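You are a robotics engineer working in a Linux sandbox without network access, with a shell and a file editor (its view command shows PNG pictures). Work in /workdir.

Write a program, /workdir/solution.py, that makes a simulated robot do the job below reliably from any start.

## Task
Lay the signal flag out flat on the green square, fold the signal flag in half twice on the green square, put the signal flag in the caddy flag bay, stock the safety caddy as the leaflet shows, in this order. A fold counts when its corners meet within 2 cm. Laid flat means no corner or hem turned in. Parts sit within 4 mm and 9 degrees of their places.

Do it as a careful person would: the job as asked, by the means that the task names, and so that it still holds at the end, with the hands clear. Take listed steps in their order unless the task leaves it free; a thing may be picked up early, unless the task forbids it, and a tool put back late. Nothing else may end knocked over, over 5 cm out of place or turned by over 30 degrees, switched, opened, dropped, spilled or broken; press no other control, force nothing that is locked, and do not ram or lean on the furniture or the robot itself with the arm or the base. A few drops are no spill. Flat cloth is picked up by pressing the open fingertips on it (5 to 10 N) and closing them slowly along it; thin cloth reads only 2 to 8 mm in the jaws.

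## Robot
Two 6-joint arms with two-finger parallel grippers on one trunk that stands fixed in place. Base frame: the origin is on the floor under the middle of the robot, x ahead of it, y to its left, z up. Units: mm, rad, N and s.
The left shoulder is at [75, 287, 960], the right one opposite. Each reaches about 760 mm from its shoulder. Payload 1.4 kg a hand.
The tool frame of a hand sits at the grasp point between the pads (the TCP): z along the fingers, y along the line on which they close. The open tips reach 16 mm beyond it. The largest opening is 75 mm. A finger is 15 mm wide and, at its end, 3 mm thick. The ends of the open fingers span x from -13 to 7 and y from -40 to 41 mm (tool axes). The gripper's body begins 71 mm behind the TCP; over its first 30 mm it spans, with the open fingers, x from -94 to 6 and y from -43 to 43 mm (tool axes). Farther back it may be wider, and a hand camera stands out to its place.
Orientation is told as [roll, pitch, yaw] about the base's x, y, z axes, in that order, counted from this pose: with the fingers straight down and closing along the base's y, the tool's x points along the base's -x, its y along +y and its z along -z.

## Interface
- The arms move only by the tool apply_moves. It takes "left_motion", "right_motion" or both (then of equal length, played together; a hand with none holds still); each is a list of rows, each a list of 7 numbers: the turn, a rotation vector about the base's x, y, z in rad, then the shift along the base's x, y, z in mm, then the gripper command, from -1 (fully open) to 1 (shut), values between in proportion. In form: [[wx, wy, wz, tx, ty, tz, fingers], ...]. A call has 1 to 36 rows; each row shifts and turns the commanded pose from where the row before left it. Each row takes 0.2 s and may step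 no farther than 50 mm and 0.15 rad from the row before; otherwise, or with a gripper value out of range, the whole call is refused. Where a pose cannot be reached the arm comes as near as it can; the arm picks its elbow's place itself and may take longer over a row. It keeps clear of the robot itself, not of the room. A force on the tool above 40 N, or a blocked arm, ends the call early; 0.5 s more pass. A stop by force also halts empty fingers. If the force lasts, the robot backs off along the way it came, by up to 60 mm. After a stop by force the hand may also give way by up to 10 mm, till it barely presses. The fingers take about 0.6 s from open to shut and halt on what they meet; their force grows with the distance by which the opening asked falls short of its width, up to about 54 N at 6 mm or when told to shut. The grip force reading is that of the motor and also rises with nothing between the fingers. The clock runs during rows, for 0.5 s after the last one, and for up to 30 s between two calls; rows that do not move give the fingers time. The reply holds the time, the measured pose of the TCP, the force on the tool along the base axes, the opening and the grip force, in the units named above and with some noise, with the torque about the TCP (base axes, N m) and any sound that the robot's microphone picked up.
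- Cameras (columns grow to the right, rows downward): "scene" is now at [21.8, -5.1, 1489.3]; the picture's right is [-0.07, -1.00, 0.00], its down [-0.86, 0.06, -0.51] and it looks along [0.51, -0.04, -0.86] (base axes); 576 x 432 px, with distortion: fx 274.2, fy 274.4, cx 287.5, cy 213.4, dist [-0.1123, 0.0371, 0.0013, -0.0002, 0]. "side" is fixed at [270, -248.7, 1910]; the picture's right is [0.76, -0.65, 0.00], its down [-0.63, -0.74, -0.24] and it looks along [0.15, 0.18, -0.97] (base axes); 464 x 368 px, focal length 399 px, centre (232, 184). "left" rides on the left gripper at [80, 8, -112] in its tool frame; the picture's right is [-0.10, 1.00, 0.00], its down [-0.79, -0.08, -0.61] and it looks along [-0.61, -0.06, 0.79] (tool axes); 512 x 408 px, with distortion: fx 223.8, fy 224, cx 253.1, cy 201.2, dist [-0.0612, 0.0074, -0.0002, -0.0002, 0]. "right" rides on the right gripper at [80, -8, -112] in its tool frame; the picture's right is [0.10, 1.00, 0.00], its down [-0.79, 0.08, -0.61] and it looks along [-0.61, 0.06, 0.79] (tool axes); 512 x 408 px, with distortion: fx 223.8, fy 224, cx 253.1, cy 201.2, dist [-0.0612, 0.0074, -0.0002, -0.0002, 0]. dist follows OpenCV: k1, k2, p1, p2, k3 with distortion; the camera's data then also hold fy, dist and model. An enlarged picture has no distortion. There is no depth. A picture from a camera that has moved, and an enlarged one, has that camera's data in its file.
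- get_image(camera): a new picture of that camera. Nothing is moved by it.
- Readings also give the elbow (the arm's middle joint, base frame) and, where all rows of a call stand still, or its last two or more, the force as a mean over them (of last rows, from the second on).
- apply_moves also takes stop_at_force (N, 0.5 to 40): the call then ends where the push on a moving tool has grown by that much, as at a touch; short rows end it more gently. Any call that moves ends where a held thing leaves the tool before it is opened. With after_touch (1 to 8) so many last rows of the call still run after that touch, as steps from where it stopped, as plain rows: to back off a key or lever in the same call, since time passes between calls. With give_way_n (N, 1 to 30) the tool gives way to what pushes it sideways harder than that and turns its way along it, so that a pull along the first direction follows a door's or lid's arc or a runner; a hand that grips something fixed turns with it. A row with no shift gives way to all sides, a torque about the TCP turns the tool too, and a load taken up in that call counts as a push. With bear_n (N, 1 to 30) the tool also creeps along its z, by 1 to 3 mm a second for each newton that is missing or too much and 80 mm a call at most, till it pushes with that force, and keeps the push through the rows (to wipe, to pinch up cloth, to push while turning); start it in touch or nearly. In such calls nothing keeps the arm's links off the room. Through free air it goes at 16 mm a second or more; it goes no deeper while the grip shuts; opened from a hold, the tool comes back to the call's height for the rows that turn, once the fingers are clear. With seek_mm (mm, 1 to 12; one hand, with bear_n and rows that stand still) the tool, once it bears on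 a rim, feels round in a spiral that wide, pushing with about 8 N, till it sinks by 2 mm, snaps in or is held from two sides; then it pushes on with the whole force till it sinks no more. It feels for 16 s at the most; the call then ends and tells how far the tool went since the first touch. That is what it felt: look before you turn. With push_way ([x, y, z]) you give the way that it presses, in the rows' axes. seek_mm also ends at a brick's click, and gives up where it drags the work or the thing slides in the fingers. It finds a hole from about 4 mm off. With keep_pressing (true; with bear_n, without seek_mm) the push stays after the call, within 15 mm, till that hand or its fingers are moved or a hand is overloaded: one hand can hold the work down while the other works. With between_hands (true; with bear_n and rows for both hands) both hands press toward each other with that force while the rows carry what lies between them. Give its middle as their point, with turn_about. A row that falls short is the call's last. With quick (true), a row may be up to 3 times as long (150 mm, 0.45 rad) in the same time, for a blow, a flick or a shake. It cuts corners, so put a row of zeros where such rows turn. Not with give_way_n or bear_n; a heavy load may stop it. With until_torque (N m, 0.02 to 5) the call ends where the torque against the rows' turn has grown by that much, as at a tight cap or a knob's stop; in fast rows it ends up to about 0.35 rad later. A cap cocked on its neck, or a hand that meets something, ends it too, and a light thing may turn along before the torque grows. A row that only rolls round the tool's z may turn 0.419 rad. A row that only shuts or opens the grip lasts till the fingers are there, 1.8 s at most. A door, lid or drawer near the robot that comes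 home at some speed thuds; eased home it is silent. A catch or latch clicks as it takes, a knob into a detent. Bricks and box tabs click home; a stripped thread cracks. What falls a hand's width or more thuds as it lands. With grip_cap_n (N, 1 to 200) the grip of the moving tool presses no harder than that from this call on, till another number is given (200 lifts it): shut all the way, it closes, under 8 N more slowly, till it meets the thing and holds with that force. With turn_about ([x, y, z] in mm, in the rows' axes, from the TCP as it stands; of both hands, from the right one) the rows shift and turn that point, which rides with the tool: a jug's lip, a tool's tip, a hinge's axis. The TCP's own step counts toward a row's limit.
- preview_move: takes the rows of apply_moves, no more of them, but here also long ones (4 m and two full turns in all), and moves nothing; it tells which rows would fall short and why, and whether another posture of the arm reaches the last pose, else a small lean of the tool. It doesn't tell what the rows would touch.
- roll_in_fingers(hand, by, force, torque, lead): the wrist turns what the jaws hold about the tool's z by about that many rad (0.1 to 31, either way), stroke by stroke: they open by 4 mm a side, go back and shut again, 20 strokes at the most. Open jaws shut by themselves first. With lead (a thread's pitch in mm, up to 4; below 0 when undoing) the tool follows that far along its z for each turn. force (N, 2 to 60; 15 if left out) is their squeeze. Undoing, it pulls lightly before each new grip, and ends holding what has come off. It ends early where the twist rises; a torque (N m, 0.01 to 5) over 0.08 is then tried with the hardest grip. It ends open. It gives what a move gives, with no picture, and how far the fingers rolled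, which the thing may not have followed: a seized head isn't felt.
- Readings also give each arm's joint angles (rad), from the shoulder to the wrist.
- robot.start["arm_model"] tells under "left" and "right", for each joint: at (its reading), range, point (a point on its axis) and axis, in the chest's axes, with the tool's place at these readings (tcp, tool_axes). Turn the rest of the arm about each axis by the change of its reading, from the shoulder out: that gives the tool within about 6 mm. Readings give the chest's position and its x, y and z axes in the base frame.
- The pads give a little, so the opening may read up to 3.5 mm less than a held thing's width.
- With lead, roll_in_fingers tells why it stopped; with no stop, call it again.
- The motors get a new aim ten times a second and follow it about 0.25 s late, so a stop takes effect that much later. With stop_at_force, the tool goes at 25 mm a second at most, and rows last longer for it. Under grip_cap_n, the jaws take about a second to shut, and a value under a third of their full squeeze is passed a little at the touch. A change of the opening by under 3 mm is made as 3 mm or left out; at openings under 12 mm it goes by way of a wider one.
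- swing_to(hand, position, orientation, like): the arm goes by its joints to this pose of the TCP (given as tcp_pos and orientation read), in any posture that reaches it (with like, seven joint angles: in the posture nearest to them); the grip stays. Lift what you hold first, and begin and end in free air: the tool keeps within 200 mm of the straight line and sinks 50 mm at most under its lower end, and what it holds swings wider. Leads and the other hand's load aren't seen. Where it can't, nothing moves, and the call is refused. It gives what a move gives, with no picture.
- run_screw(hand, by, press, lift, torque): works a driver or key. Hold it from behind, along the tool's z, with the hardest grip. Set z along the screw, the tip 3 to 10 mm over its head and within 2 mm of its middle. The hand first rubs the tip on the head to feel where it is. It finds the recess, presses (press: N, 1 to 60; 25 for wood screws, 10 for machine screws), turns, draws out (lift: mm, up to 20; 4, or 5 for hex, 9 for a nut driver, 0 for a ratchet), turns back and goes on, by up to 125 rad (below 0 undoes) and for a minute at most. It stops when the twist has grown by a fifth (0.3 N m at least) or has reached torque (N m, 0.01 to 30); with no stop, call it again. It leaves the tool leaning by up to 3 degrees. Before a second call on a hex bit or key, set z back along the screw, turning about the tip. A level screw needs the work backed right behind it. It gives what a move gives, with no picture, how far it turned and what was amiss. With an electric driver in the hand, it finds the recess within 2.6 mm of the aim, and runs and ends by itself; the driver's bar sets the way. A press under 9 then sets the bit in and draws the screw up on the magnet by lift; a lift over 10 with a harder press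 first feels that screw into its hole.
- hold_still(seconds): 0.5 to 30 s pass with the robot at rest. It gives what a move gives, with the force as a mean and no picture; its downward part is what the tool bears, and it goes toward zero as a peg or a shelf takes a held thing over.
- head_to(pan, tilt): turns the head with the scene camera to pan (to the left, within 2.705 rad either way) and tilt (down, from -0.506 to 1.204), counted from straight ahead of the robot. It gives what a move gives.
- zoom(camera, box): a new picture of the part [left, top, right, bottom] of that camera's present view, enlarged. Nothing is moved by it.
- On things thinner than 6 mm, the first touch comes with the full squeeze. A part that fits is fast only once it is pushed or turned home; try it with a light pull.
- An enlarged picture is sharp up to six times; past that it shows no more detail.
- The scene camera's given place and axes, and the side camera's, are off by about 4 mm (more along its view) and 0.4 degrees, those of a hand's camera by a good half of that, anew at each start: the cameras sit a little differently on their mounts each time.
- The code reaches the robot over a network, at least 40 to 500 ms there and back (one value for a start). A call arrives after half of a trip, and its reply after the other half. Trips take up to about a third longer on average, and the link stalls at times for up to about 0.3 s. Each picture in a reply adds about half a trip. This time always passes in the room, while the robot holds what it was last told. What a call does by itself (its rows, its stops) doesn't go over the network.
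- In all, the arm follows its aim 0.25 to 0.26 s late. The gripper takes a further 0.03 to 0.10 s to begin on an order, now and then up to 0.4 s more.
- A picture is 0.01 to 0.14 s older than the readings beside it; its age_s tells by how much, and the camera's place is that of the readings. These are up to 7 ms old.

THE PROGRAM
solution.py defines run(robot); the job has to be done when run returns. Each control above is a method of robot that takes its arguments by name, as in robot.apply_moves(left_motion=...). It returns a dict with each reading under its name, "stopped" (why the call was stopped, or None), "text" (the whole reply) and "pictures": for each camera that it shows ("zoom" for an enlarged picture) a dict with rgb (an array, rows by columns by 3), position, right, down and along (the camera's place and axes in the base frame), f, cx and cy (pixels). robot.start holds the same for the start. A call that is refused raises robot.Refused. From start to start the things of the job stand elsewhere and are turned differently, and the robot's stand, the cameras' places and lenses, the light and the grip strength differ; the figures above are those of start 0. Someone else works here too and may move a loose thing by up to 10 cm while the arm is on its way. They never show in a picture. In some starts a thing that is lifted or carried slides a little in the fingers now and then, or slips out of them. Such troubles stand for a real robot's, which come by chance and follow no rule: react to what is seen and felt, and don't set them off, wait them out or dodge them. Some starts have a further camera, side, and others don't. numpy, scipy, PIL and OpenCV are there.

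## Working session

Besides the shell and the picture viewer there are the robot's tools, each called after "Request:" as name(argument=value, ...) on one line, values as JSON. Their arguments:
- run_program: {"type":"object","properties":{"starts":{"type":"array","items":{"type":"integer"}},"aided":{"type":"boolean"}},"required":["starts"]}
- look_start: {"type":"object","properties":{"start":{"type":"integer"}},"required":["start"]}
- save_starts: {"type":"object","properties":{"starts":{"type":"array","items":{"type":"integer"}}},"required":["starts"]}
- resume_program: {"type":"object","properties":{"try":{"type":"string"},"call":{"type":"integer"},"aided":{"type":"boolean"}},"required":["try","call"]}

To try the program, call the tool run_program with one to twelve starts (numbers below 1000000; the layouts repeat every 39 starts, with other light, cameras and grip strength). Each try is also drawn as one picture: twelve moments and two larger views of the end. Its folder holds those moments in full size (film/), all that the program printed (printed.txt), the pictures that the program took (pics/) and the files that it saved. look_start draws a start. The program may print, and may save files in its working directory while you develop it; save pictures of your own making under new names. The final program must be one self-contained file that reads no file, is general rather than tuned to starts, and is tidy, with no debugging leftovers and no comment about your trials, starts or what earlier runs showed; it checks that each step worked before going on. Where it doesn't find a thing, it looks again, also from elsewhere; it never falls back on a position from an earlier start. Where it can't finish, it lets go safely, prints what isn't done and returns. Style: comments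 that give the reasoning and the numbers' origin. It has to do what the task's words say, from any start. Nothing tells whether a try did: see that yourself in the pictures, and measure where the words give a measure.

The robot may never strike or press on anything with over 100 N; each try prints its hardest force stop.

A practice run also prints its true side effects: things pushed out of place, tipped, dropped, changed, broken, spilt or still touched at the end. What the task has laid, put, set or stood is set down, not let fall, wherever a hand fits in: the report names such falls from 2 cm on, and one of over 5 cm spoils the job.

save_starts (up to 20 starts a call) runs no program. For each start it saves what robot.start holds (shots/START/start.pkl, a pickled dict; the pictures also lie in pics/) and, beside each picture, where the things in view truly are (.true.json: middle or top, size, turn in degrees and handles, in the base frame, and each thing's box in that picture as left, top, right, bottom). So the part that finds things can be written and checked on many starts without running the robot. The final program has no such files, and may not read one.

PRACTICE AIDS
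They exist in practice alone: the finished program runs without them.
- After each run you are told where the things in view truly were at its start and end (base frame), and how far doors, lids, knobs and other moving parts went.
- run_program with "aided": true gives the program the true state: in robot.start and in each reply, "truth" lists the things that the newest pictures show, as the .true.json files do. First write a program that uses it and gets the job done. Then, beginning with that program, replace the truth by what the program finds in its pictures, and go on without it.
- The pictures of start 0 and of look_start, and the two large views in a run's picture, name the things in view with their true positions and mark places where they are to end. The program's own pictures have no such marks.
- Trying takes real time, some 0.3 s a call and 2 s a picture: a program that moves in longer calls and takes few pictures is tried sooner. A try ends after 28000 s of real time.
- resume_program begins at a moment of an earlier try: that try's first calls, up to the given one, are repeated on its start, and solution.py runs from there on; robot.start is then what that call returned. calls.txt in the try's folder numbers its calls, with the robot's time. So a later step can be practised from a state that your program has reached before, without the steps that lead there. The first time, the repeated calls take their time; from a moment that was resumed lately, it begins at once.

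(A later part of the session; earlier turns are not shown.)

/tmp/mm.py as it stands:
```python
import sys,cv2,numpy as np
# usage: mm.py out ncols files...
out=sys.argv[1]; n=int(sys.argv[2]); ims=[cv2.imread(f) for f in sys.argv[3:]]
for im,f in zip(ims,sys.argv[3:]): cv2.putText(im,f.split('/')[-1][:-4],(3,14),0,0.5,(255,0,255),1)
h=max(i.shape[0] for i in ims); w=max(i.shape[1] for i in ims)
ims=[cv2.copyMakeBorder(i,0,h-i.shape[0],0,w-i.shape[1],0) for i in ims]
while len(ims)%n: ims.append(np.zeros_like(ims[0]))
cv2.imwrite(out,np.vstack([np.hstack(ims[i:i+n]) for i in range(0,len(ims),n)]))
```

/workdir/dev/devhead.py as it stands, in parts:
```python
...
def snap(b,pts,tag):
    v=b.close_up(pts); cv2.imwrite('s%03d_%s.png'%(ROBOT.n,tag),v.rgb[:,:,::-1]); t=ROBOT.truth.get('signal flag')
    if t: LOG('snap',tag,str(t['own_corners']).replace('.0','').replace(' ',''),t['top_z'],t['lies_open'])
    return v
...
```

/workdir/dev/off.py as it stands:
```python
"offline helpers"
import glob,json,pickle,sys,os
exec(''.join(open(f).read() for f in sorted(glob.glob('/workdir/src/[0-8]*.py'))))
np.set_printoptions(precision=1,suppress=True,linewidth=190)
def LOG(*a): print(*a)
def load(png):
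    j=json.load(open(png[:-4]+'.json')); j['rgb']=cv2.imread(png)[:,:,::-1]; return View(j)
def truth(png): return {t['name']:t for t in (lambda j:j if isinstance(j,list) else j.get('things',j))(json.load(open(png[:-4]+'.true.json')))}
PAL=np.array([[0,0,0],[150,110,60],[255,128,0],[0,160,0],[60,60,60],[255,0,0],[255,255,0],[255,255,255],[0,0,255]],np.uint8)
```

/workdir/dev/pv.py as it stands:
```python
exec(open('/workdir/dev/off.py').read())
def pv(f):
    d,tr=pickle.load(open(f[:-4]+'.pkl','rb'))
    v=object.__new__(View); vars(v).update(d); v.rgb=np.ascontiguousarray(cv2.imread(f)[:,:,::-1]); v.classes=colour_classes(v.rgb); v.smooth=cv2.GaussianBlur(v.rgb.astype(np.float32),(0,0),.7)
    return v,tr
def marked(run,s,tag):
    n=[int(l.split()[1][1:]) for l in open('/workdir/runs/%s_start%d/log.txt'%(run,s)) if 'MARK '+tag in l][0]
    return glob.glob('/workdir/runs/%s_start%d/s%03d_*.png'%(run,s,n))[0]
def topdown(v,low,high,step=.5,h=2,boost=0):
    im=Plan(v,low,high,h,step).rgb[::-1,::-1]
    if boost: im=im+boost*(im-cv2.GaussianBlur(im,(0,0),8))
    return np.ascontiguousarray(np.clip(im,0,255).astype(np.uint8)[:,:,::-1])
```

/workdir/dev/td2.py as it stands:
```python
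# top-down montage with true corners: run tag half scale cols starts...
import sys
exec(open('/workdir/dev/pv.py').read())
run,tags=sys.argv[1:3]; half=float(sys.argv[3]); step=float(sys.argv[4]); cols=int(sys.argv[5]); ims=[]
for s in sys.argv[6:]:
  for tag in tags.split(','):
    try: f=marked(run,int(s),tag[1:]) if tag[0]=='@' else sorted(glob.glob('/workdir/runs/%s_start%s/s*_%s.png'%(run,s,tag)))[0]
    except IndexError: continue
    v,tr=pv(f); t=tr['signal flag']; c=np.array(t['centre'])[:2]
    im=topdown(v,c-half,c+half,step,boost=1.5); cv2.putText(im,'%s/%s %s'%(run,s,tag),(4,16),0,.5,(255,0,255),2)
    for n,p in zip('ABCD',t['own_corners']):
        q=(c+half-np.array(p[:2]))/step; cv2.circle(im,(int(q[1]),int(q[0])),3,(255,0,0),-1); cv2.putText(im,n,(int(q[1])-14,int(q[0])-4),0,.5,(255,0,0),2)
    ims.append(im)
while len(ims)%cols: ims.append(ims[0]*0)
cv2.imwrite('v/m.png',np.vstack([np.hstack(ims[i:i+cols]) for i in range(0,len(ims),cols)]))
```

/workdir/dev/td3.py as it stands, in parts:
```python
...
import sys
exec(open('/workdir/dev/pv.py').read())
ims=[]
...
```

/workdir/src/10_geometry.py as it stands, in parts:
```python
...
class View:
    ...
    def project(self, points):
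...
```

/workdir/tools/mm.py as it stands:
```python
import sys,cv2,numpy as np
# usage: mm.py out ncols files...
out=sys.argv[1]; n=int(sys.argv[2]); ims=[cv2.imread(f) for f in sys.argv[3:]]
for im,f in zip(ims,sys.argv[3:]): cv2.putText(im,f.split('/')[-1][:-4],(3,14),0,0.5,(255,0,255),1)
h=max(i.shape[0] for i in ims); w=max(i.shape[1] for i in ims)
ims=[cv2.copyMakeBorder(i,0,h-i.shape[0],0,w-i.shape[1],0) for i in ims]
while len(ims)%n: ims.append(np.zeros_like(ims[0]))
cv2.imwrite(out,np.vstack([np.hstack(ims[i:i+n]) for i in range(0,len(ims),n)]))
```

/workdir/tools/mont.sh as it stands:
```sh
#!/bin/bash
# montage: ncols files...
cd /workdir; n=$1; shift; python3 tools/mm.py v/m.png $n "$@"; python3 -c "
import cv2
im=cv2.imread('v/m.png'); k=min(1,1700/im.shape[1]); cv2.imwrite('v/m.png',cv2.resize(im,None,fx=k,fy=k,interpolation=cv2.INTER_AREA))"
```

View /workdir/v/m1.png

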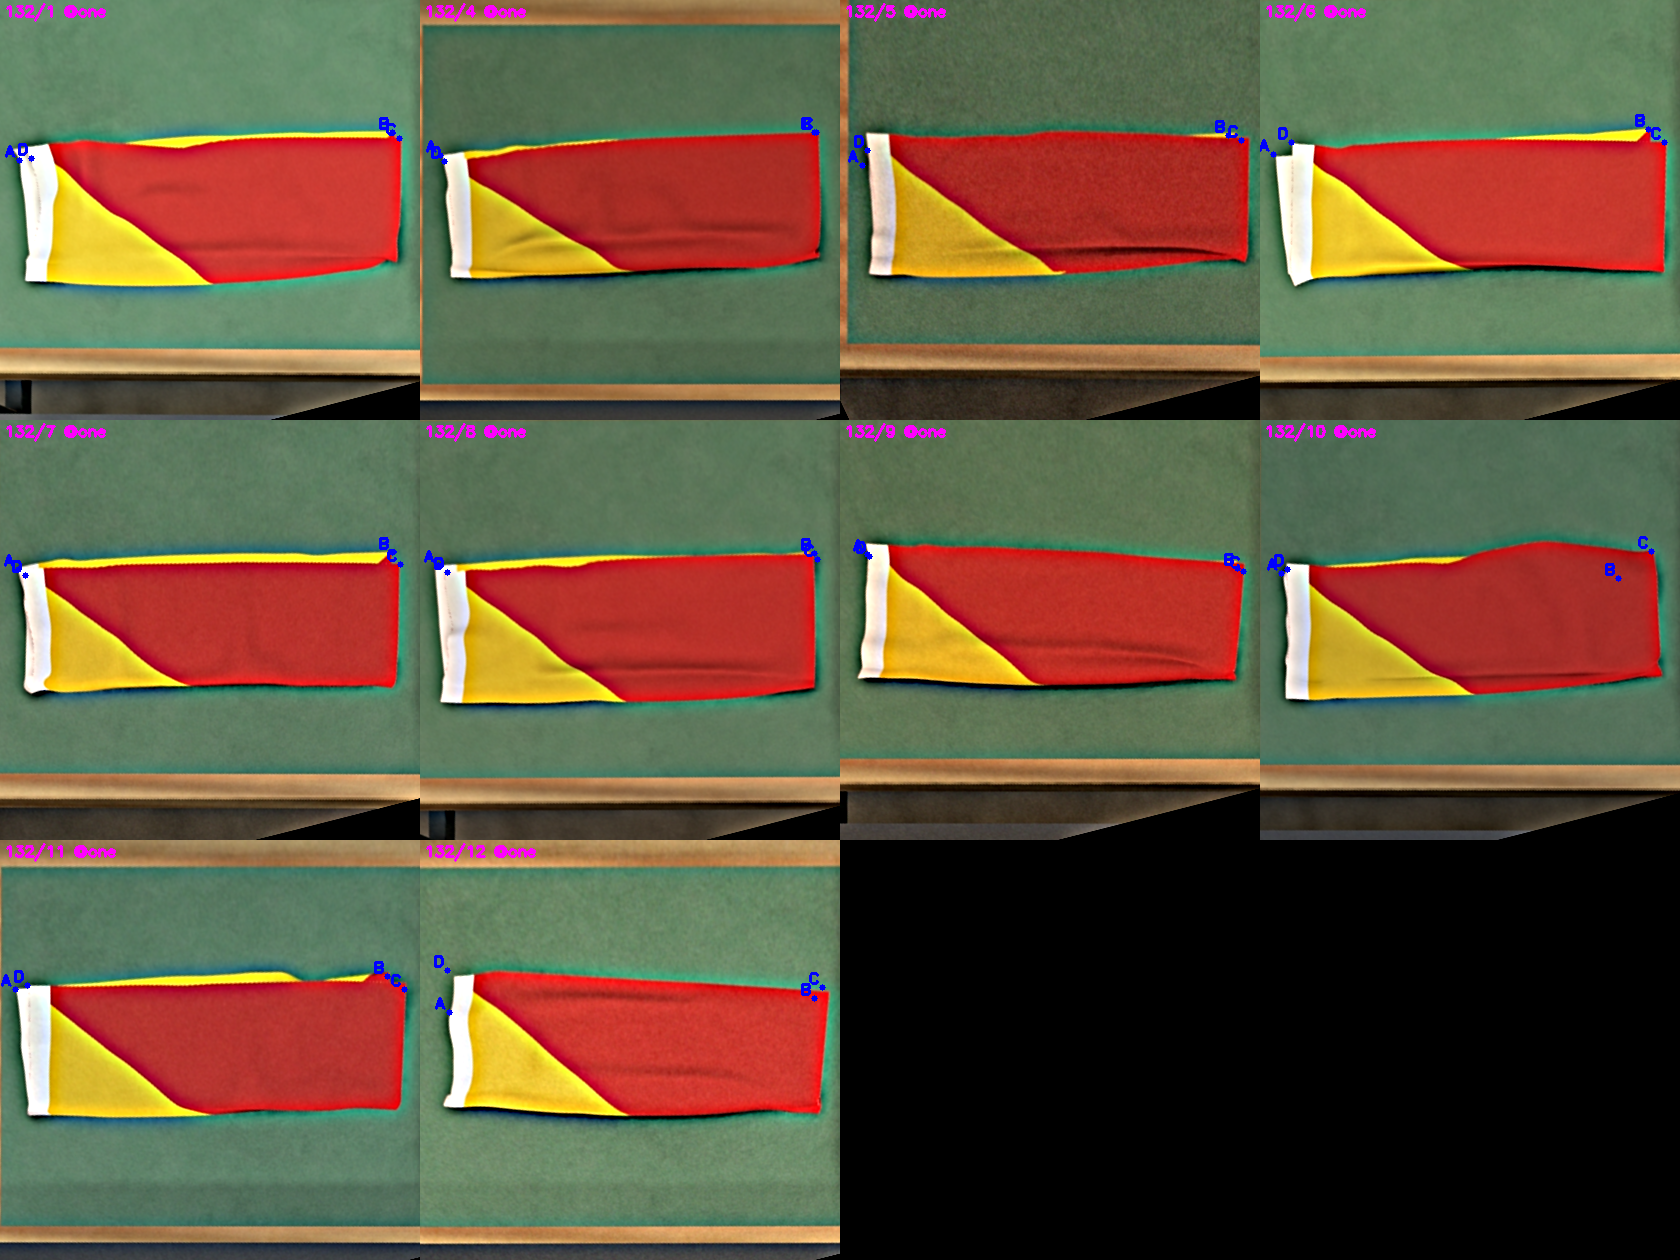

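View /workdir/v/m.png

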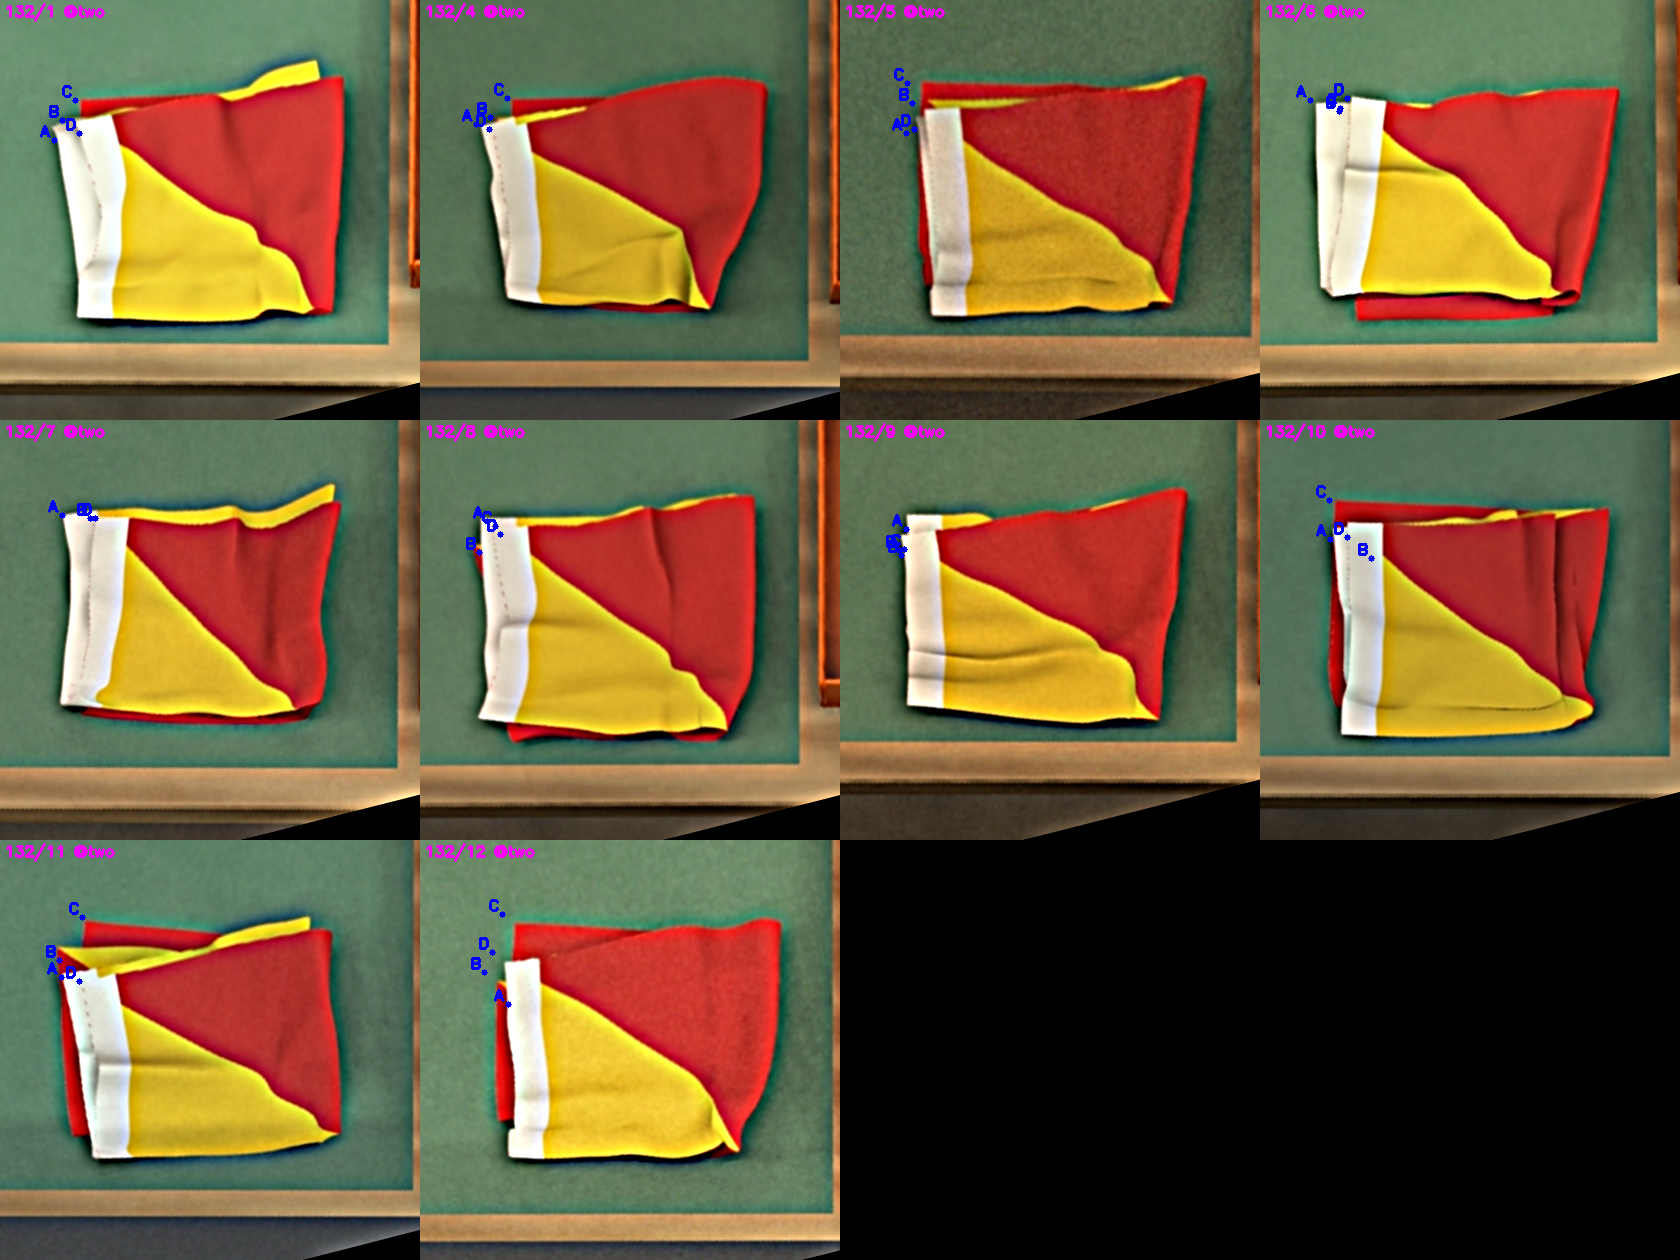

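```bash
cd /workdir && for s in 1 4 5 6 7 8 9 10 11 12; do echo "$s: "; grep -E " (ridge|regrip|hang) .*top|FOLDED|spots" runs/132_start$s/log.txt | tail -6 | cut -c10-110 ; done; cat > /tmp/h.py <<'E'
import cv2,glob,numpy as np,sys
exec(open('/workdir/dev/pv.py').read())
ims=[]
for s in (1,5,11,12,6,7,8,9):
  for tag in ('ridge','regrip','hang'):
    f=sorted(glob.glob('/workdir/runs/132_start%d/s*_%s.png'%(s,tag)))[0]
    v,tr=pv(f); c=np.array(tr['signal flag']['centre']); u=v.project(c[None])[0].astype(int)
    im=cv2.imread(f); im=cv2.copyMakeBorder(im,200,200,200,200,0); im=im[u[1]+200-100:u[1]+200+80,u[0]+200-140:u[0]+200+140]
    im=im.copy(); cv2.putText(im,'%d %s'%(s,tag),(4,14),0,.5,(255,0,255),1); ims.append(im)
cv2.imwrite('/workdir/v/m.png',np.vstack([np.hstack(ims[i:i+6]) for i in range(0,len(ims),6)]))
E
python3 /tmp/h.py
```

```text
1: 
 FOLDED [396. 262.   2.] [147. 374.] 447,453,15 473,80,0 467,73,1 449,441,15 top 17 open 0.49 {'AD': 
 spots [334.73 263.76] [390.72 265.8 ]
    ridge 412,431,16 451,106,0 446,99,1 418,418,16 top 42 open 0.40 Bw 98 Cw 106
    regrip 432,393,15 454,147,0 454,143,1 440,370,15 top 69 open 0.29 Bw 58 Cw 59
    hang 432,282,51 453,265,57 461,255,61 437,295,74 top 235 open 0.07 Bw 25 Cw 36
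 FOLDED [343. 155.   3.] [142. 169.] 382,247,17 394,242,1 407,234,0 386,232,15 top 24 open 0.22 {'AD'
4: 
 FOLDED [382. 219.   3.] [132. 372.] 433,412,0 456,38,0 456,36,1 427,408,1 top 15 open 0.46 {'AD': 7,
 spots [330.64 221.65] [378.4  223.97]
    ridge 414,384,0 432,61,0 432,56,1 404,381,1 top 42 open 0.38 Bw -314 Cw -319
    regrip 421,348,0 445,105,0 449,103,1 418,341,1 top 71 open 0.27 Bw -117 Cw -122
    hang 431,242,56 441,221,59 435,218,57 434,256,72 top 235 open 0.07 Bw 14 Cw 8
 FOLDED [308. 105.  -0.] [135. 165.] 350,196,0 354,187,0 366,177,0 347,188,2 top 31 open 0.20 {'AD': 
5: 
 FOLDED [448. 169.   1.] [142. 377.] 488,353,15 516,-14,0 511,-27,1 503,348,21 top 21 open 0.45 {'AD'
 spots [391.2  168.27] [444.23 169.06]
    ridge 457,335,15 493,3,0 483,-14,0 465,334,20 top 29 open 0.40 Bw 324 Cw 342
    regrip 476,301,14 503,43,0 502,31,1 485,294,19 top 59 open 0.30 Bw 186 Cw 196
    hang 487,178,47 501,155,45 510,141,42 496,198,60 top 224 open 0.07 Bw 22 Cw 35
 FOLDED [393.  59.  -1.] [142. 167.] 432,142,16 451,138,1 463,141,0 435,137,18 top 27 open 0.22 {'AD'
6: 
 FOLDED [403. 109.   2.] [130. 384.] 451,310,0 478,-65,0 465,-81,1 463,292,2 top 17 open 0.48 {'AD': 
 spots [353.34 113.85] [400.82 115.85]
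    ridge 421,286,0 463,-38,0 448,-52,1 436,269,1 top 39 open 0.40 Bw 177 Cw 197
    regrip 449,250,0 473,6,0 464,-8,1 456,225,3 top 65 open 0.30 Bw 44 Cw 57
    hang 459,111,45 463,110,58 464,86,55 458,131,67 top 228 open 0.06 Bw 3 Cw 3
 FOLDED [341.  12.  -1.] [141. 175.] 402,103,0 395,85,0 397,84,0 403,80,5 top 34 open 0.21 {'AD': 24,
7: 
 FOLDED [456.  69.   1.] [132. 372.] 511,264,0 527,-110,0 515,-118,1 505,257,9 top 13 open 0.45 {'AD'
 spots [406.96  73.33] [454.74  74.3 ]
    ridge 495,238,0 514,-80,0 503,-87,1 489,229,8 top 44 open 0.37 Bw -193 Cw -187
    regrip 517,205,0 524,-39,0 518,-43,1 518,184,2 top 61 open 0.29 Bw 3 Cw 9
    hang 532,87,53 527,61,65 527,57,65 524,117,77 top 230 open 0.06 Bw -12 Cw -13
 FOLDED [400. -31.  -1.] [133. 155.] 461,53,0 459,36,1 459,36,0 459,33,3 top 41 open 0.19 {'AD': 20, 
8: 
 FOLDED [403. 273.   2.] [146. 375.] 468,466,0 481,90,0 475,87,7 461,457,1 top 14 open 0.50 {'AD': 11
 spots [345.32 275.24] [400.39 277.12]
    ridge 436,443,0 456,113,0 449,107,7 430,435,1 top 42 open 0.41 Bw -213 Cw -211
    regrip 455,399,0 459,150,0 461,150,9 447,391,2 top 65 open 0.29 Bw -178 Cw -179
    hang 464,273,59 452,266,52 457,246,57 453,287,69 top 231 open 0.08 Bw -13 Cw -22
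 FOLDED [344. 158.   0.] [138. 166.] 407,243,6 388,247,8 404,237,0 399,234,9 top 29 open 0.21 {'AD': 
9: 
 FOLDED [403. 215.  -2.] [135. 374.] 473,392,0 459,22,0 455,16,0 471,390,9 top 14 open 0.46 {'AD': 9,
 spots [349.13 217.19] [398.91 215.26]
    ridge 440,379,1 435,47,0 430,38,0 431,379,8 top 34 open 0.39 Bw -331 Cw -340
    regrip 449,343,7 445,83,0 445,77,1 442,342,6 top 62 open 0.29 Bw -256 Cw -262
    hang 453,229,55 441,211,47 442,200,45 443,237,59 top 228 open 0.07 Bw -21 Cw -29
 FOLDED [342. 113.  -1.] [130. 165.] 399,194,5 383,197,2 387,195,0 386,198,7 top 44 open 0.20 {'AD': 
10: 
 FOLDED [397. 167.   3.] [139. 372.] 448,355,0 443,18,0 470,-15,0 452,349,8 top 28 open 0.46 {'AD': 1
 spots [340.59 169.22] [392.35 171.54]
    ridge 410,335,0 427,30,0 447,-6,3 413,329,7 top 43 open 0.39 Bw 121 Cw 119
    regrip 431,299,0 438,66,0 465,35,5 436,288,3 top 52 open 0.31 Bw 90 Cw 78
    hang 445,161,52 435,168,69 471,144,48 440,181,61 top 216 open 0.08 Bw -8 Cw 21
 FOLDED [340.  70.  -1.] [142. 164.] 390,148,13 378,123,12 414,149,0 391,138,18 top 29 open 0.21 {'AD
11: 
 FOLDED [383. 169.   2.] [138. 382.] 439,366,2 452,-6,0 439,-23,13 443,354,2 top 15 open 0.47 {'AD': 
 spots [329.35 172.5 ] [380.9  173.93]
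    ridge 402,348,3 446,14,0 421,-5,6 406,337,3 top 24 open 0.41 Bw 72 Cw 102
    regrip 401,313,3 459,55,0 440,38,3 405,300,3 top 54 open 0.30 Bw 20 Cw 43
    hang 424,189,52 428,190,44 450,151,52 413,215,66 top 219 open 0.08 Bw 4 Cw 9
 FOLDED [296.  75.   3.] [141. 169.] 333,159,11 343,160,24 370,146,2 330,148,7 top 30 open 0.21 {'AD'
12: 
 FOLDED [379. 157.  -2.] [138. 373.] 406,337,0 421,-28,0 432,-36,0 448,339,0 top 17 open 0.47 {'AD': 
 spots [323.04 160.1 ] [374.41 157.96]
    ridge 380,311,0 401,-6,0 412,-17,0 415,323,0 top 36 open 0.39 Bw 306 Cw 320
    regrip 392,273,2 434,37,0 455,35,0 420,287,0 top 62 open 0.30 Bw 229 Cw 241
    hang 394,159,62 425,153,49 450,143,53 426,181,56 top 224 open 0.07 Bw 22 Cw 44
 FOLDED [308.  60.  -2.] [142. 174.] 321,132,1 341,147,0 377,136,1 353,142,0 top 27 open 0.22 {'AD': 
```

View /workdir/v/m.png

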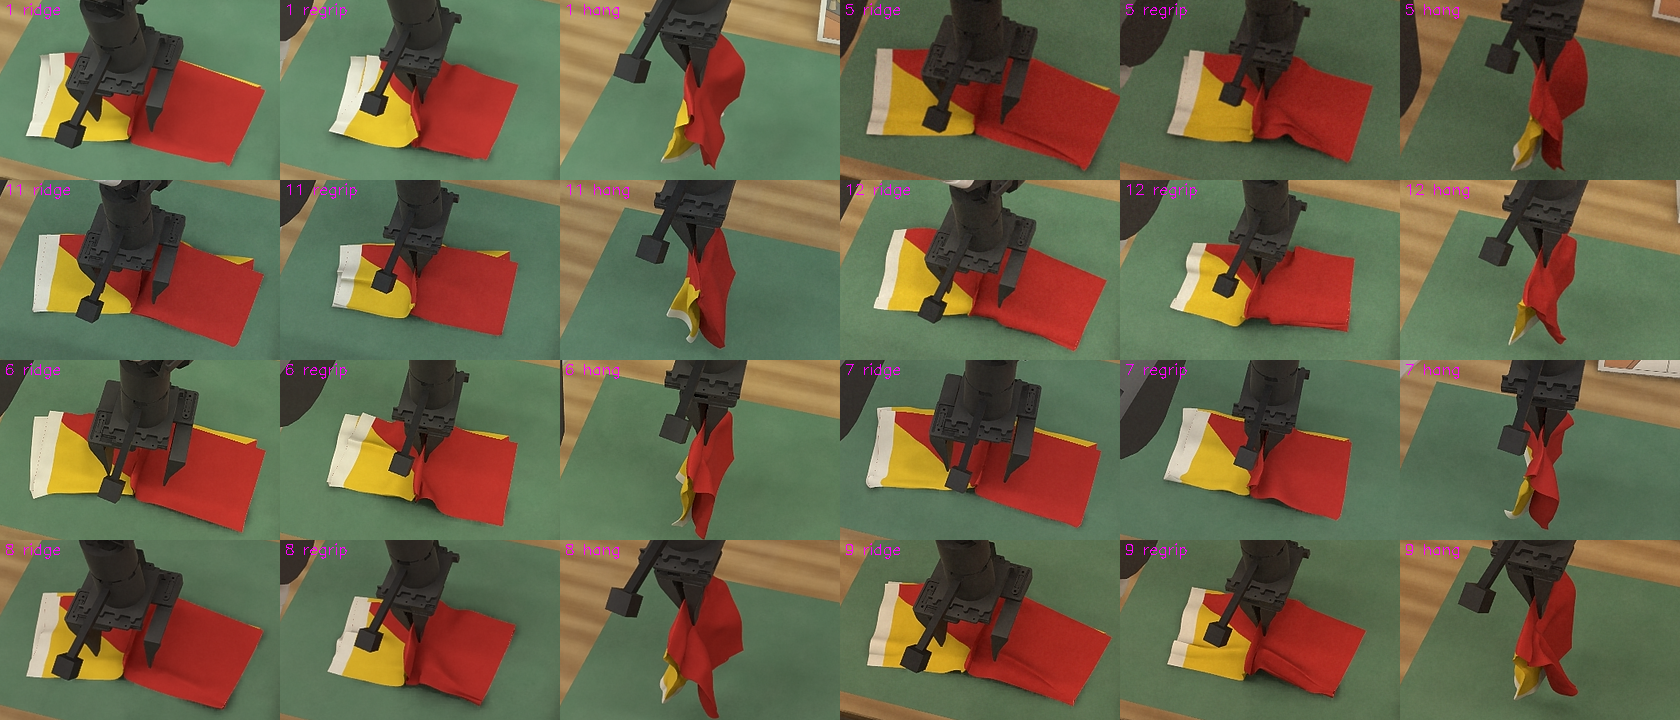

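```bash
cd /workdir && grep -n "V.update" dev/e122.py; which gcc cc g++ clang; python3 -c "import numba" ; for s in 1 2 3 4 5 6 7 8 9 11; do echo "$s: "; awk '/MARK two/{f=1} {if(!f && /FOLDED/) last=$0; if(f==1){print last; f=2} if(f && /xpush|FOLDED|glided| down /) print}' runs/122_start$s/log.txt | cut -c10-105 | sed 's/top.*//' | tr '\n' '|' ; echo; done; python3 dev/td2.py 122 @two,xpush,@squared 120 0.86 6 1 3 4 6 7 8 9 11
```

```text
1: 
 FOLDED [343. 185.   1.] [127. 171.] 401,264,1 388,275,2 403,269,0 386,266,4 | down [ 1.9   0.28 -2.28] [-1.49  0.07  4.67]| glided [26.58 -0.28 -0.77] [7.1 1.3 5.2]|    xpush 377,267,23 378,278,4 391,269,7 365,265,33 | down [-0.92  0.51 -2.62] [-1.4  -0.68  5.34]| glided [-2.03 11.31 -2.42] [-1.5  4.6  3.1]| FOLDED [338. 180.   3.] [128. 174.] 392,264,0 379,263,1 390,267,0 379,261,2 |
2: 
 FOLDED [309. -34.  -4.] [123. 166.] 362,45,3 359,51,1 373,41,0 340,37,2 | down [-0.1   0.43  0.85] [-2.2   1.22  4.75]| glided [21.41 -3.85  1.9 ] [6.4 0.3 6. ]|    xpush 357,47,1 355,54,0 367,41,0 339,37,2 | down [ 0.42 -0.34  0.88] [ 0.51 -1.46  6.05]| glided [-1.46 12.39  0.95] [-0.7  4.9  5. ]| FOLDED [306. -38.  -3.] [123. 167.] 361,41,7 354,45,3 367,40,0 343,31,6 |
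3: 
 FOLDED [305.  59.   2.] [143. 179.] 358,152,3 350,155,3 362,152,0 359,127,5 | down [ 1.74 -0.72  1.82] [-0.53 -0.93  6.37]| glided [23.93 -1.14  1.67] [6.3 0.2 4.2]|    xpush 355,153,0 348,156,3 359,153,0 357,128,4 | down [ 0.81 -0.43  1.85] [ 1.29 -0.05  6.33]| glided [-3.92  8.65  1.56] [-0.6  5.2  4.7]| FOLDED [304.  56.   1.] [145. 177.] 357,145,4 348,142,3 357,148,4 363,120,5 |
4: 
 FOLDED [302. 144.   2.] [138. 170.] 363,224,0 343,238,3 349,228,0 335,234,2 | down [-1.2   0.24  0.17] [-0.28 -0.02  5.91]| glided [21.23 -1.    0.02] [ 5.  -0.5  3.5]|    xpush 338,230,5 331,240,9 340,230,0 323,237,6 | down [-0.89  0.06 -0.14] [0.13 0.01 5.08]| glided [-3.58 10.86 -0.36] [0.2 4.8 5.6]| FOLDED [298. 138.   4.] [140. 170.] 353,216,0 332,226,2 340,222,0 330,222,2 |
5: 
 FOLDED [386.  83.   7.] [116. 180.] 420,160,1 409,182,7 426,176,0 432,137,2 | down [-0.03 -0.06  2.3 ] [ 2.02 -1.06  6.7 ]| glided [23.07 -0.5   2.71] [6.2 1.1 5.1]|    xpush 395,150,22 398,183,9 411,172,9 421,140,19 | down [-0.16  0.31  1.38] [ 0.   -1.19  6.06]| glided [-4.02 11.58  1.37] [-2.4  4.3  3.8]| FOLDED [383.  77.   7.] [116. 172.] 415,157,9 400,167,2 415,162,6 429,137,4 |
6: 
 FOLDED [347.   3.   6.] [132. 145.] 374,94,6 370,83,1 395,69,0 389,78,11 | down [-0.53  0.11  0.81] [-0.02  0.7   5.33]| glided [15.77  1.17  1.98] [ 5.3 -0.8  3.8]|    xpush 350,92,20 366,84,0 381,69,1 353,69,38 | down [-0.6   0.49  0.97] [ 0.51 -0.87  6.25]| glided [-4.32 11.23  0.99] [-2.7  6.   4.1]| FOLDED [345.  -5.   3.] [131. 137.] 366,76,8 368,68,3 381,66,0 390,68,10 |
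7: 
 FOLDED [398. -45.   1.] [122. 152.] 459,29,1 452,35,1 447,29,0 436,35,7 | down [-1.47 -0.39  1.72] [-3.78  3.54  4.61]| glided [19.58  0.03  2.33] [ 7.  -1.1  3.8]|    xpush 442,32,14 444,37,0 445,31,0 419,35,23 | down [0.16 0.16 0.69] [-1.02  0.56  4.89]| glided [-3.09 11.44  0.72] [-3.   6.2  5. ]| FOLDED [396. -55.  -2.] [129. 156.] 459,17,4 448,19,3 446,20,0 435,8,15 |
8: 
 FOLDED [342. 192.   3.] [122. 167.] 380,271,1 374,271,1 396,273,0 383,277,13 | down [-0.92  0.64 -2.91] [-1.87 -0.36  5.87]| glided [23.58 -0.96 -2.6 ] [5.6 0.4 5.1]|    xpush 371,272,3 371,272,2 393,273,0 363,275,27 | down [-0.72 -0.14 -3.41] [-0.98 -0.27  5.27]| glided [-2.47 11.17 -2.62] [-1.4  5.2  4.3]| FOLDED [339. 186.   2.] [123. 168.] 380,261,4 373,261,2 391,269,0 380,269,11 |
9: 
 FOLDED [354. 128.   4.] [135. 181.] 402,215,7 377,212,0 409,214,0 397,202,14 | down [-1.9   0.46 -1.95] [ 1.34 -0.43  5.23]| glided [19.54 -1.22 -0.67] [5.5 1.  3.6]|    xpush 377,214,29 372,212,0 395,211,10 370,196,30 | down [ 0.08 -0.1  -2.15] [-2.43  0.13  4.66]| glided [-3.4   7.41 -2.2 ] [-1.7  1.   2.7]| FOLDED [353. 125.   4.] [134. 180.] 396,207,15 374,203,1 396,209,10 394,192,15 |
11: 
 FOLDED [305.  58.   3.] [122. 157.] 340,145,11 345,135,1 355,138,0 363,113,13 | down [-1.04  1.21 -0.54] [-0.45 -0.57  5.66]| glided [21.41  0.77 -0.63] [7.3 0.7 4.4]|    xpush 343,147,8 345,136,3 354,139,0 350,111,19 | down [-0.4   0.21 -0.91] [-0.8   0.39  4.57]| glided [-4.02 11.68 -0.73] [-2.4  4.5  4.7]| FOLDED [306.  54.   1.] [124. 156.] 347,130,11 347,129,1 353,136,0 365,104,6 |grep: dev/e122.py: No such file or directory
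which: no gcc in (/usr/local/sbin:/usr/local/bin:/usr/sbin:/usr/bin:/sbin:/bin)
which: no cc in (/usr/local/sbin:/usr/local/bin:/usr/sbin:/usr/bin:/sbin:/bin)
which: no g++ in (/usr/local/sbin:/usr/local/bin:/usr/sbin:/usr/bin:/sbin:/bin)
which: no clang in (/usr/local/sbin:/usr/local/bin:/usr/sbin:/usr/bin:/sbin:/bin)
Traceback (most recent call last):
  File "<string>", line 1, in <module>
    import numba
ModuleNotFoundError: No module named 'numba'
```

View /workdir/v/m.png

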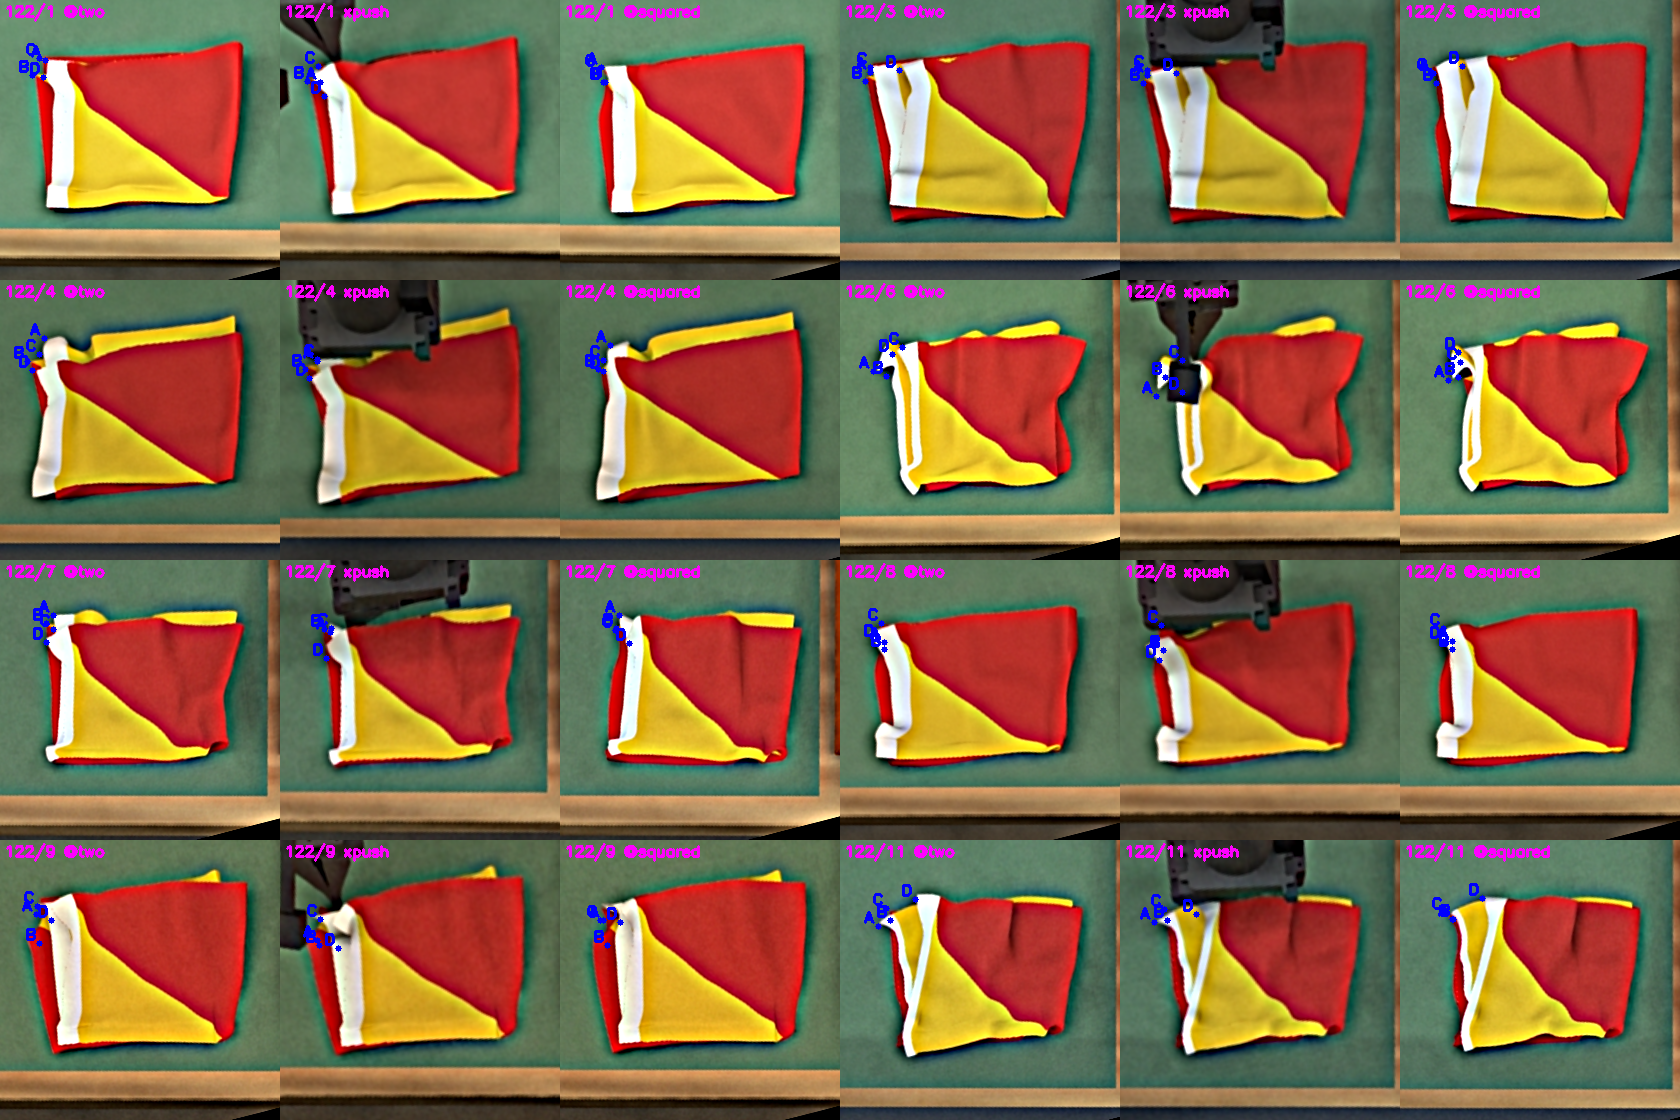

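```bash
cd /workdir; ls dev | tr '\n' ' '; echo; ls -t runs | awk -F_ '{print $1}' | sort -u | while read r; do d=$(ls -d runs/${r}_* | head -1); n=$(ls -d runs/${r}_* | wc -l); echo -n "$r($n): "; ls $d | grep '^s[0-9].*png' | sed 's/s[0-9]*_//;s/.png//' | uniq | tr '\n' ' ' | cut -c1-110; echo; done | awk 'NF>1' | sed -n '20,125p'
```

```text
ad.py base.py cal.py cam0.py cloth.py crop.py det.py devhead.py e1.py e10.py e100.py e101.py e102.py e103.py e104.py e105.py e106.py e107.py e11.py e110.py e111.py e12.py e125.py e126.py e127.py e128.py e129.py e13.py e130.py e131.py e132.py e14.py e15.py e16.py e17.py e18.py e19.py e2.py e20.py e21.py e22.py e23.py e24.py e25.py e26.py e27.py e28.py e29.py e3.py e30.py e31.py e32.py e33.py e34.py e35.py e36.py e37.py e38.py e39.py e4.py e40.py e41.py e42.py e43.py e44.py e45.py e46.py e47.py e48.py e49.py e5.py e50.py e51.py e52.py e53.py e54.py e55.py e56.py e57.py e58.py e59.py e6.py e60.py e61.py e62.py e63.py e64.py e65.py e66.py e67.py e68.py e69.py e7.py e70.py e71.py e72.py e73.py e74.py e75.py e76.py e77.py e78.py e79.py e8.py e80.py e81.py e82.py e83.py e84.py e85.py e86.py e87.py e88.py e89.py e9.py e90.py e91.py e92.py e93.py e94.py e95.py e96.py e97.py e98.py e99.py k1.py kept.py kin0.py lay.py n.py off.py old60.py old70.py ov.py pnp0.py prof.py prof2.py pv.py rect.py src_v1 t1.py t2.py t3.py t4.py t_fall.py tab.py td.py td2.py td3.py tips.py two.py 
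028(1): down shut up over open up A end 
029(1): st one st two 
030(1): st one st two 
031(1): down shut up 
032(1): start one held a hang half laid end 
033(1): 0 5s taut shx 3s shz end 
034(1): start moved down spread k0 down spread k1 k2 k3 k4 
035(1): start held p0 p1 p2 p3 p4 pulled end 
036(1): start down shut up down shut up held a hang half laid end 
037(1): start y1 y2 y3 x1 x2 end 
038(1): start down spread after peek end 
039(1): start down spread after peek end 
040(1): start k0 k1 k2 k3 k4 
041(1): start k0 k1 k2 k3 k4 
042(1): start down k0 k1 k2 k3 k4 k5 end 
044(1): start down pulled end 
045(1): start down g55 g38 up1 up2 end 
046(1): a b c k0 k1 k2 k3 
047(1): a c k0 k1 k2 k3 
048(1): start moved down arch wedged 
049(1): start down arch wedged 
050(1): arch0 up0 undone0 arch1 up1 undone1 arch2 up2 undone2 arch3 up3 undone3 arch4 up4 undone4 
051(1): down k0 k1 k2 k3 end 
052(1): low open released down k0 k1 k2 end 
053(1): k0 k1 k2 end 
054(1): A D hang half laid opened end 
055(1): k0 k1 k2 k3 k4 end 
056(1): moved k0 k1 k2 k3 k4 k5 end 
057(1): k0 k1 k2 k3 k4 k5 k6 end 
058(1): start k0 k1 k2 k3 k4 k5 k6 k7 end 
059(1): start down in shut t0 t1 t2 t3 t4 end 
060(1): start moved down in shut t0 t1 t2 t3 t4 end 
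061(1): start in t0 t1 t2 t3 t4 t5 end 
062(1): start in t0 t1 t2 t3 t4 t5 end 
063(1): start 
064(1): start moved down t0 t1 t2 t3 t4 up end 
065(1): start moved k0 k1 k2 k3 k4 k5 end 
066(1): start r0 r1 r2 turned p0 p1 p2 p3 b0 b1 b2 b3 end 
067(1): start shut A D hang half laid opened end 
068(1): start sp after sp after sp after end 
069(1): start m0 r0 r1 r2 turned 
070(1): start p0 p1 p2 p3 p4 p5 p6 p7 p8 end 
071(1): start p0 p1 p2 p3 p4 p5 end 
072(1): lifted p0 p1 p2 p3 p4 p5 end 
073(1): start edge q00 q10 q20 q30 q40 q50 q60 q70 p0 p1 p2 p3 p4 end 
074(1): start m0 turned edge q00 p0 p1 p2 p3 end 
075(1): start placed 
076(1): start l r l r up c0 c1 c2 l r end 
077(1): start l r up c0 c1 c2 c3 c4 l r end 
078(1): start l r l r l r up c0 c1 c2 c3 c4 l r end 
079(1): start l up c0 c1 c2 c3 c4 l end 
080(1): start l u up 
081(1): r peeled l 
082(1): start d c s u back d c s u 
083(1): start c0 c1 c2 c3 c4 c5 end 
084(1): start c0 c1 c2 c3 c4 c5 l end 
085(1): start l r l r up c0 c1 c2 one t0 t1 t2 t3 t4 t5 end 
086(1): start c0 c1 c2 c3 one t0 t1 t2 t3 t4 t5 end 
087(1): t0 t1 t2 t3 t4 t5 end 
088(1): t0 t1 t2 t3 t4 t5 end 
089(1): t0 t1 t2 t3 t4 t5 t6 end 
090(1): t0 t1 t2 t3 t4 end 
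091(1): t0 t1 t2 t3 t4 end 
092(1): t0 t1 t2 t3 t4 t5 t6 end 
093(1): t0 t1 t2 t3 t4 t5 t6 end 
094(1): t0 t1 t2 t3 t4 t5 t6 end 
095(1): t0 t1 t2 t3 t4 t5 t6 end 
096(1): t0 t1 t2 t3 t4 t5 t6 end 
097(1): t0 t1 t2 t3 t4 t5 t6 end 
098(1): t0 t1 t2 t3 t4 t5 t6 end 
099(1): start d c s c0 c1 c2 c3 c4 end 
100(1): flip open slid shut t0 t1 t2 end 
101(1): open slid shut t0 t1 t2 t3 t4 end 
102(1): start on near in shut free c0 c1 c2 c3 end 
103(1): start one d c u lifted 
104(1): t0 t1 t2 t3 t4 end 
105(1): start d c u t0 f t1 t2 f t3 t4 t5 t6 end 
106(1): t0 t1 t2 t3 t4 t5 end 
107(1): o open d c t0 side t1 t2 t3 t4 t5 end 
108(1): start d c tent open d t0 side t1 t2 t3 end 
110(1): one open t0 t1 t2 end 
111(1): one two 
113(1): r0 r1 r2 r3 
114(1): start d c s s0 s1 s2 bay 
115(1): s000 s001 s002 s003 
116(12): spread stroke spread stroke spread stroke spread stroke spread stroke spread stroke spread stroke spread strok
117(12): spread down push70 push30 push10 push-8 pull-199 pull-109 pull-29 pull-9 spread 
118(12): spread push hung back spread pinched folded ridge regrip hang folded nose bay 
122(12): spread hung back spread pinched up laid folded ridge regrip hang folded xpush folded nose bay 
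123(12): spread hung back spread 
124(12): spread push hung back spread 
125(4): hand0 hand1 hand2 hand3 hand4 parts p_signal_horn p_flashlight p_spare_plug_tube p_shear_pin_tube p_large_bung
126(3): hand0 hand1 hand2 hand3 
127(3): parts side_spare_plug_tube side_patch_tub side_large_bung side_signal_horn side_medium_bung side_flashlight pa
128(12): parts p_flashlight over_flashlight p_signal_horn over_signal_horn p_shear_pin_tube over_shear_pin_tube p_spare
129(10): parts p_large_bung over_large_bung 
130(9): parts p_small_bung over_small_bung 
131(12): parts p_flashlight parts p_flashlight p_signal_horn p_shear_pin_tube p_spare_plug_tube parts p_spare_plug_tube
132(12): spread hung back spread pinched up laid folded ridge regrip hang folded nose bay 
133(8): parts p_flashlight p_signal_horn p_shear_pin_tube p_spare_plug_tube p_large_bung p_medium_bung parts p_medium_
```

```bash
cd /workdir && cat dev/e99.py dev/e102.py | cut -c1-260; cut -c1-170 runs/099_*/log.txt runs/102_*/log.txt | grep -E "snap|gap"; tools/mont.sh 6 $(ls runs/099_*/s*.png) $(ls runs/102_*/s*.png)
```

```text
def run(robot):
    b=start_up(robot); LOG('calibrated'); D={}
    D['wide']=b.overview(); G=Gp(b)
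    D['square']=b.close_up([G(i*215,j*270,0) for i in (-1,1) for j in (-1,1)])
    mark(b,'ready')
    robot=ROBOT; robot.head_to(pan=-0.75,tilt=0.95); b.left.rest(); D['wide2']=b.overview()
    T=dict(ROBOT.truth); P=np.array([T[k]['middle'] for k in HOLES if k in T])
    D['parts']=b.close_up(np.vstack([P+[40,40,70],P-[40,40,50]]))
    for k in HOLES:
        if k in T: p=np.array(T[k]['middle']); D[k]=b.close_up([p+[45,45,70],p-[45,45,70],p+[45,-45,0],p-[45,-45,0]])
    D['truth']=dict(ROBOT.truth); D['bench']=b; pickle.dump(_flat(D),open('data.pkl','wb')); LOG('done')
def run(robot):
    b=Bench(Counted(robot)); L=b.left; b.park(L)
    for k,(p,yaw,tilt) in enumerate((((330,600,TABLE+90),-120,25),((400,450,TABLE+70),-95,20),((230,640,TABLE+60),-60,25),((100,700,TABLE+20),-35,20))):
        R=tool_axes(math.radians(yaw),math.radians(tilt)); L.go(np.array(p,float),R,step=40,rest=2); LOG(L.read[0],L.slack(np.array(p,float),R)); v,_=b.hand_view(L); cv2.imwrite('s%03d.png'%k,v.rgb[::-1,::-1,::-1])
 205 #311 snap start [[490,2,746],[499,17,740],[489,6,740],[473,61,755]] 783.0 0.24
 295 #325 gap 2.4
 351 #329 snap c0 [[500,88,768],[492,146,765],[501,105,766],[482,96,814]] 937.0 0.08
 372 #331 snap c1 [[501,175,787],[493,231,783],[502,193,784],[482,182,829]] 956.0 0.08
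 391 #333 snap c2 [[489,132,740],[493,189,740],[492,167,740],[471,127,778]] 901.0 0.09
 413 #335 snap c3 [[487,143,740],[488,187,755],[486,157,740],[466,122,742]] 855.0 0.13
 439 #337 snap c4 [[487,144,740],[488,170,758],[485,156,740],[465,121,741]] 806.0 0.17
 485 #341 snap end [[487,144,740],[489,161,758],[484,155,740],[464,124,742]] 792.0 0.19
  72 #294 snap start [[485,204,742],[499,18,740],[493,13,741],[478,225,741]] 813.0 0.35
  81 #296 snap on [[471,170,741],[499,18,740],[492,13,741],[466,209,741]] 829.0 0.32
  83 #297 snap on [[471,170,741],[499,18,740],[492,13,741],[465,209,741]] 829.0 0.32
 107 #301 snap near [[471,169,741],[499,18,740],[492,13,741],[465,209,741]] 829.0 0.32
 120 #304 snap in [[468,186,742],[499,18,740],[492,13,741],[464,208,741]] 829.0 0.32
 147 #307 gap 1.8
 180 #313 snap free [[455,174,769],[499,19,740],[491,12,741],[460,205,742]] 819.0 0.32
 189 #315 snap c0 [[448,126,785],[499,19,740],[491,12,741],[460,216,741]] 813.0 0.29
 197 #317 snap c1 [[453,71,795],[500,18,740],[491,12,741],[443,200,743]] 817.0 0.26
 207 #319 snap c2 [[456,26,789],[501,18,740],[492,11,741],[426,177,743]] 814.0 0.24
 215 #321 snap c3 [[456,10,765],[501,18,740],[492,10,741],[424,174,744]] 792.0 0.23
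 234 #326 snap end [[457,12,762],[501,18,740],[492,10,741],[421,178,741]] 784.0 0.24
```

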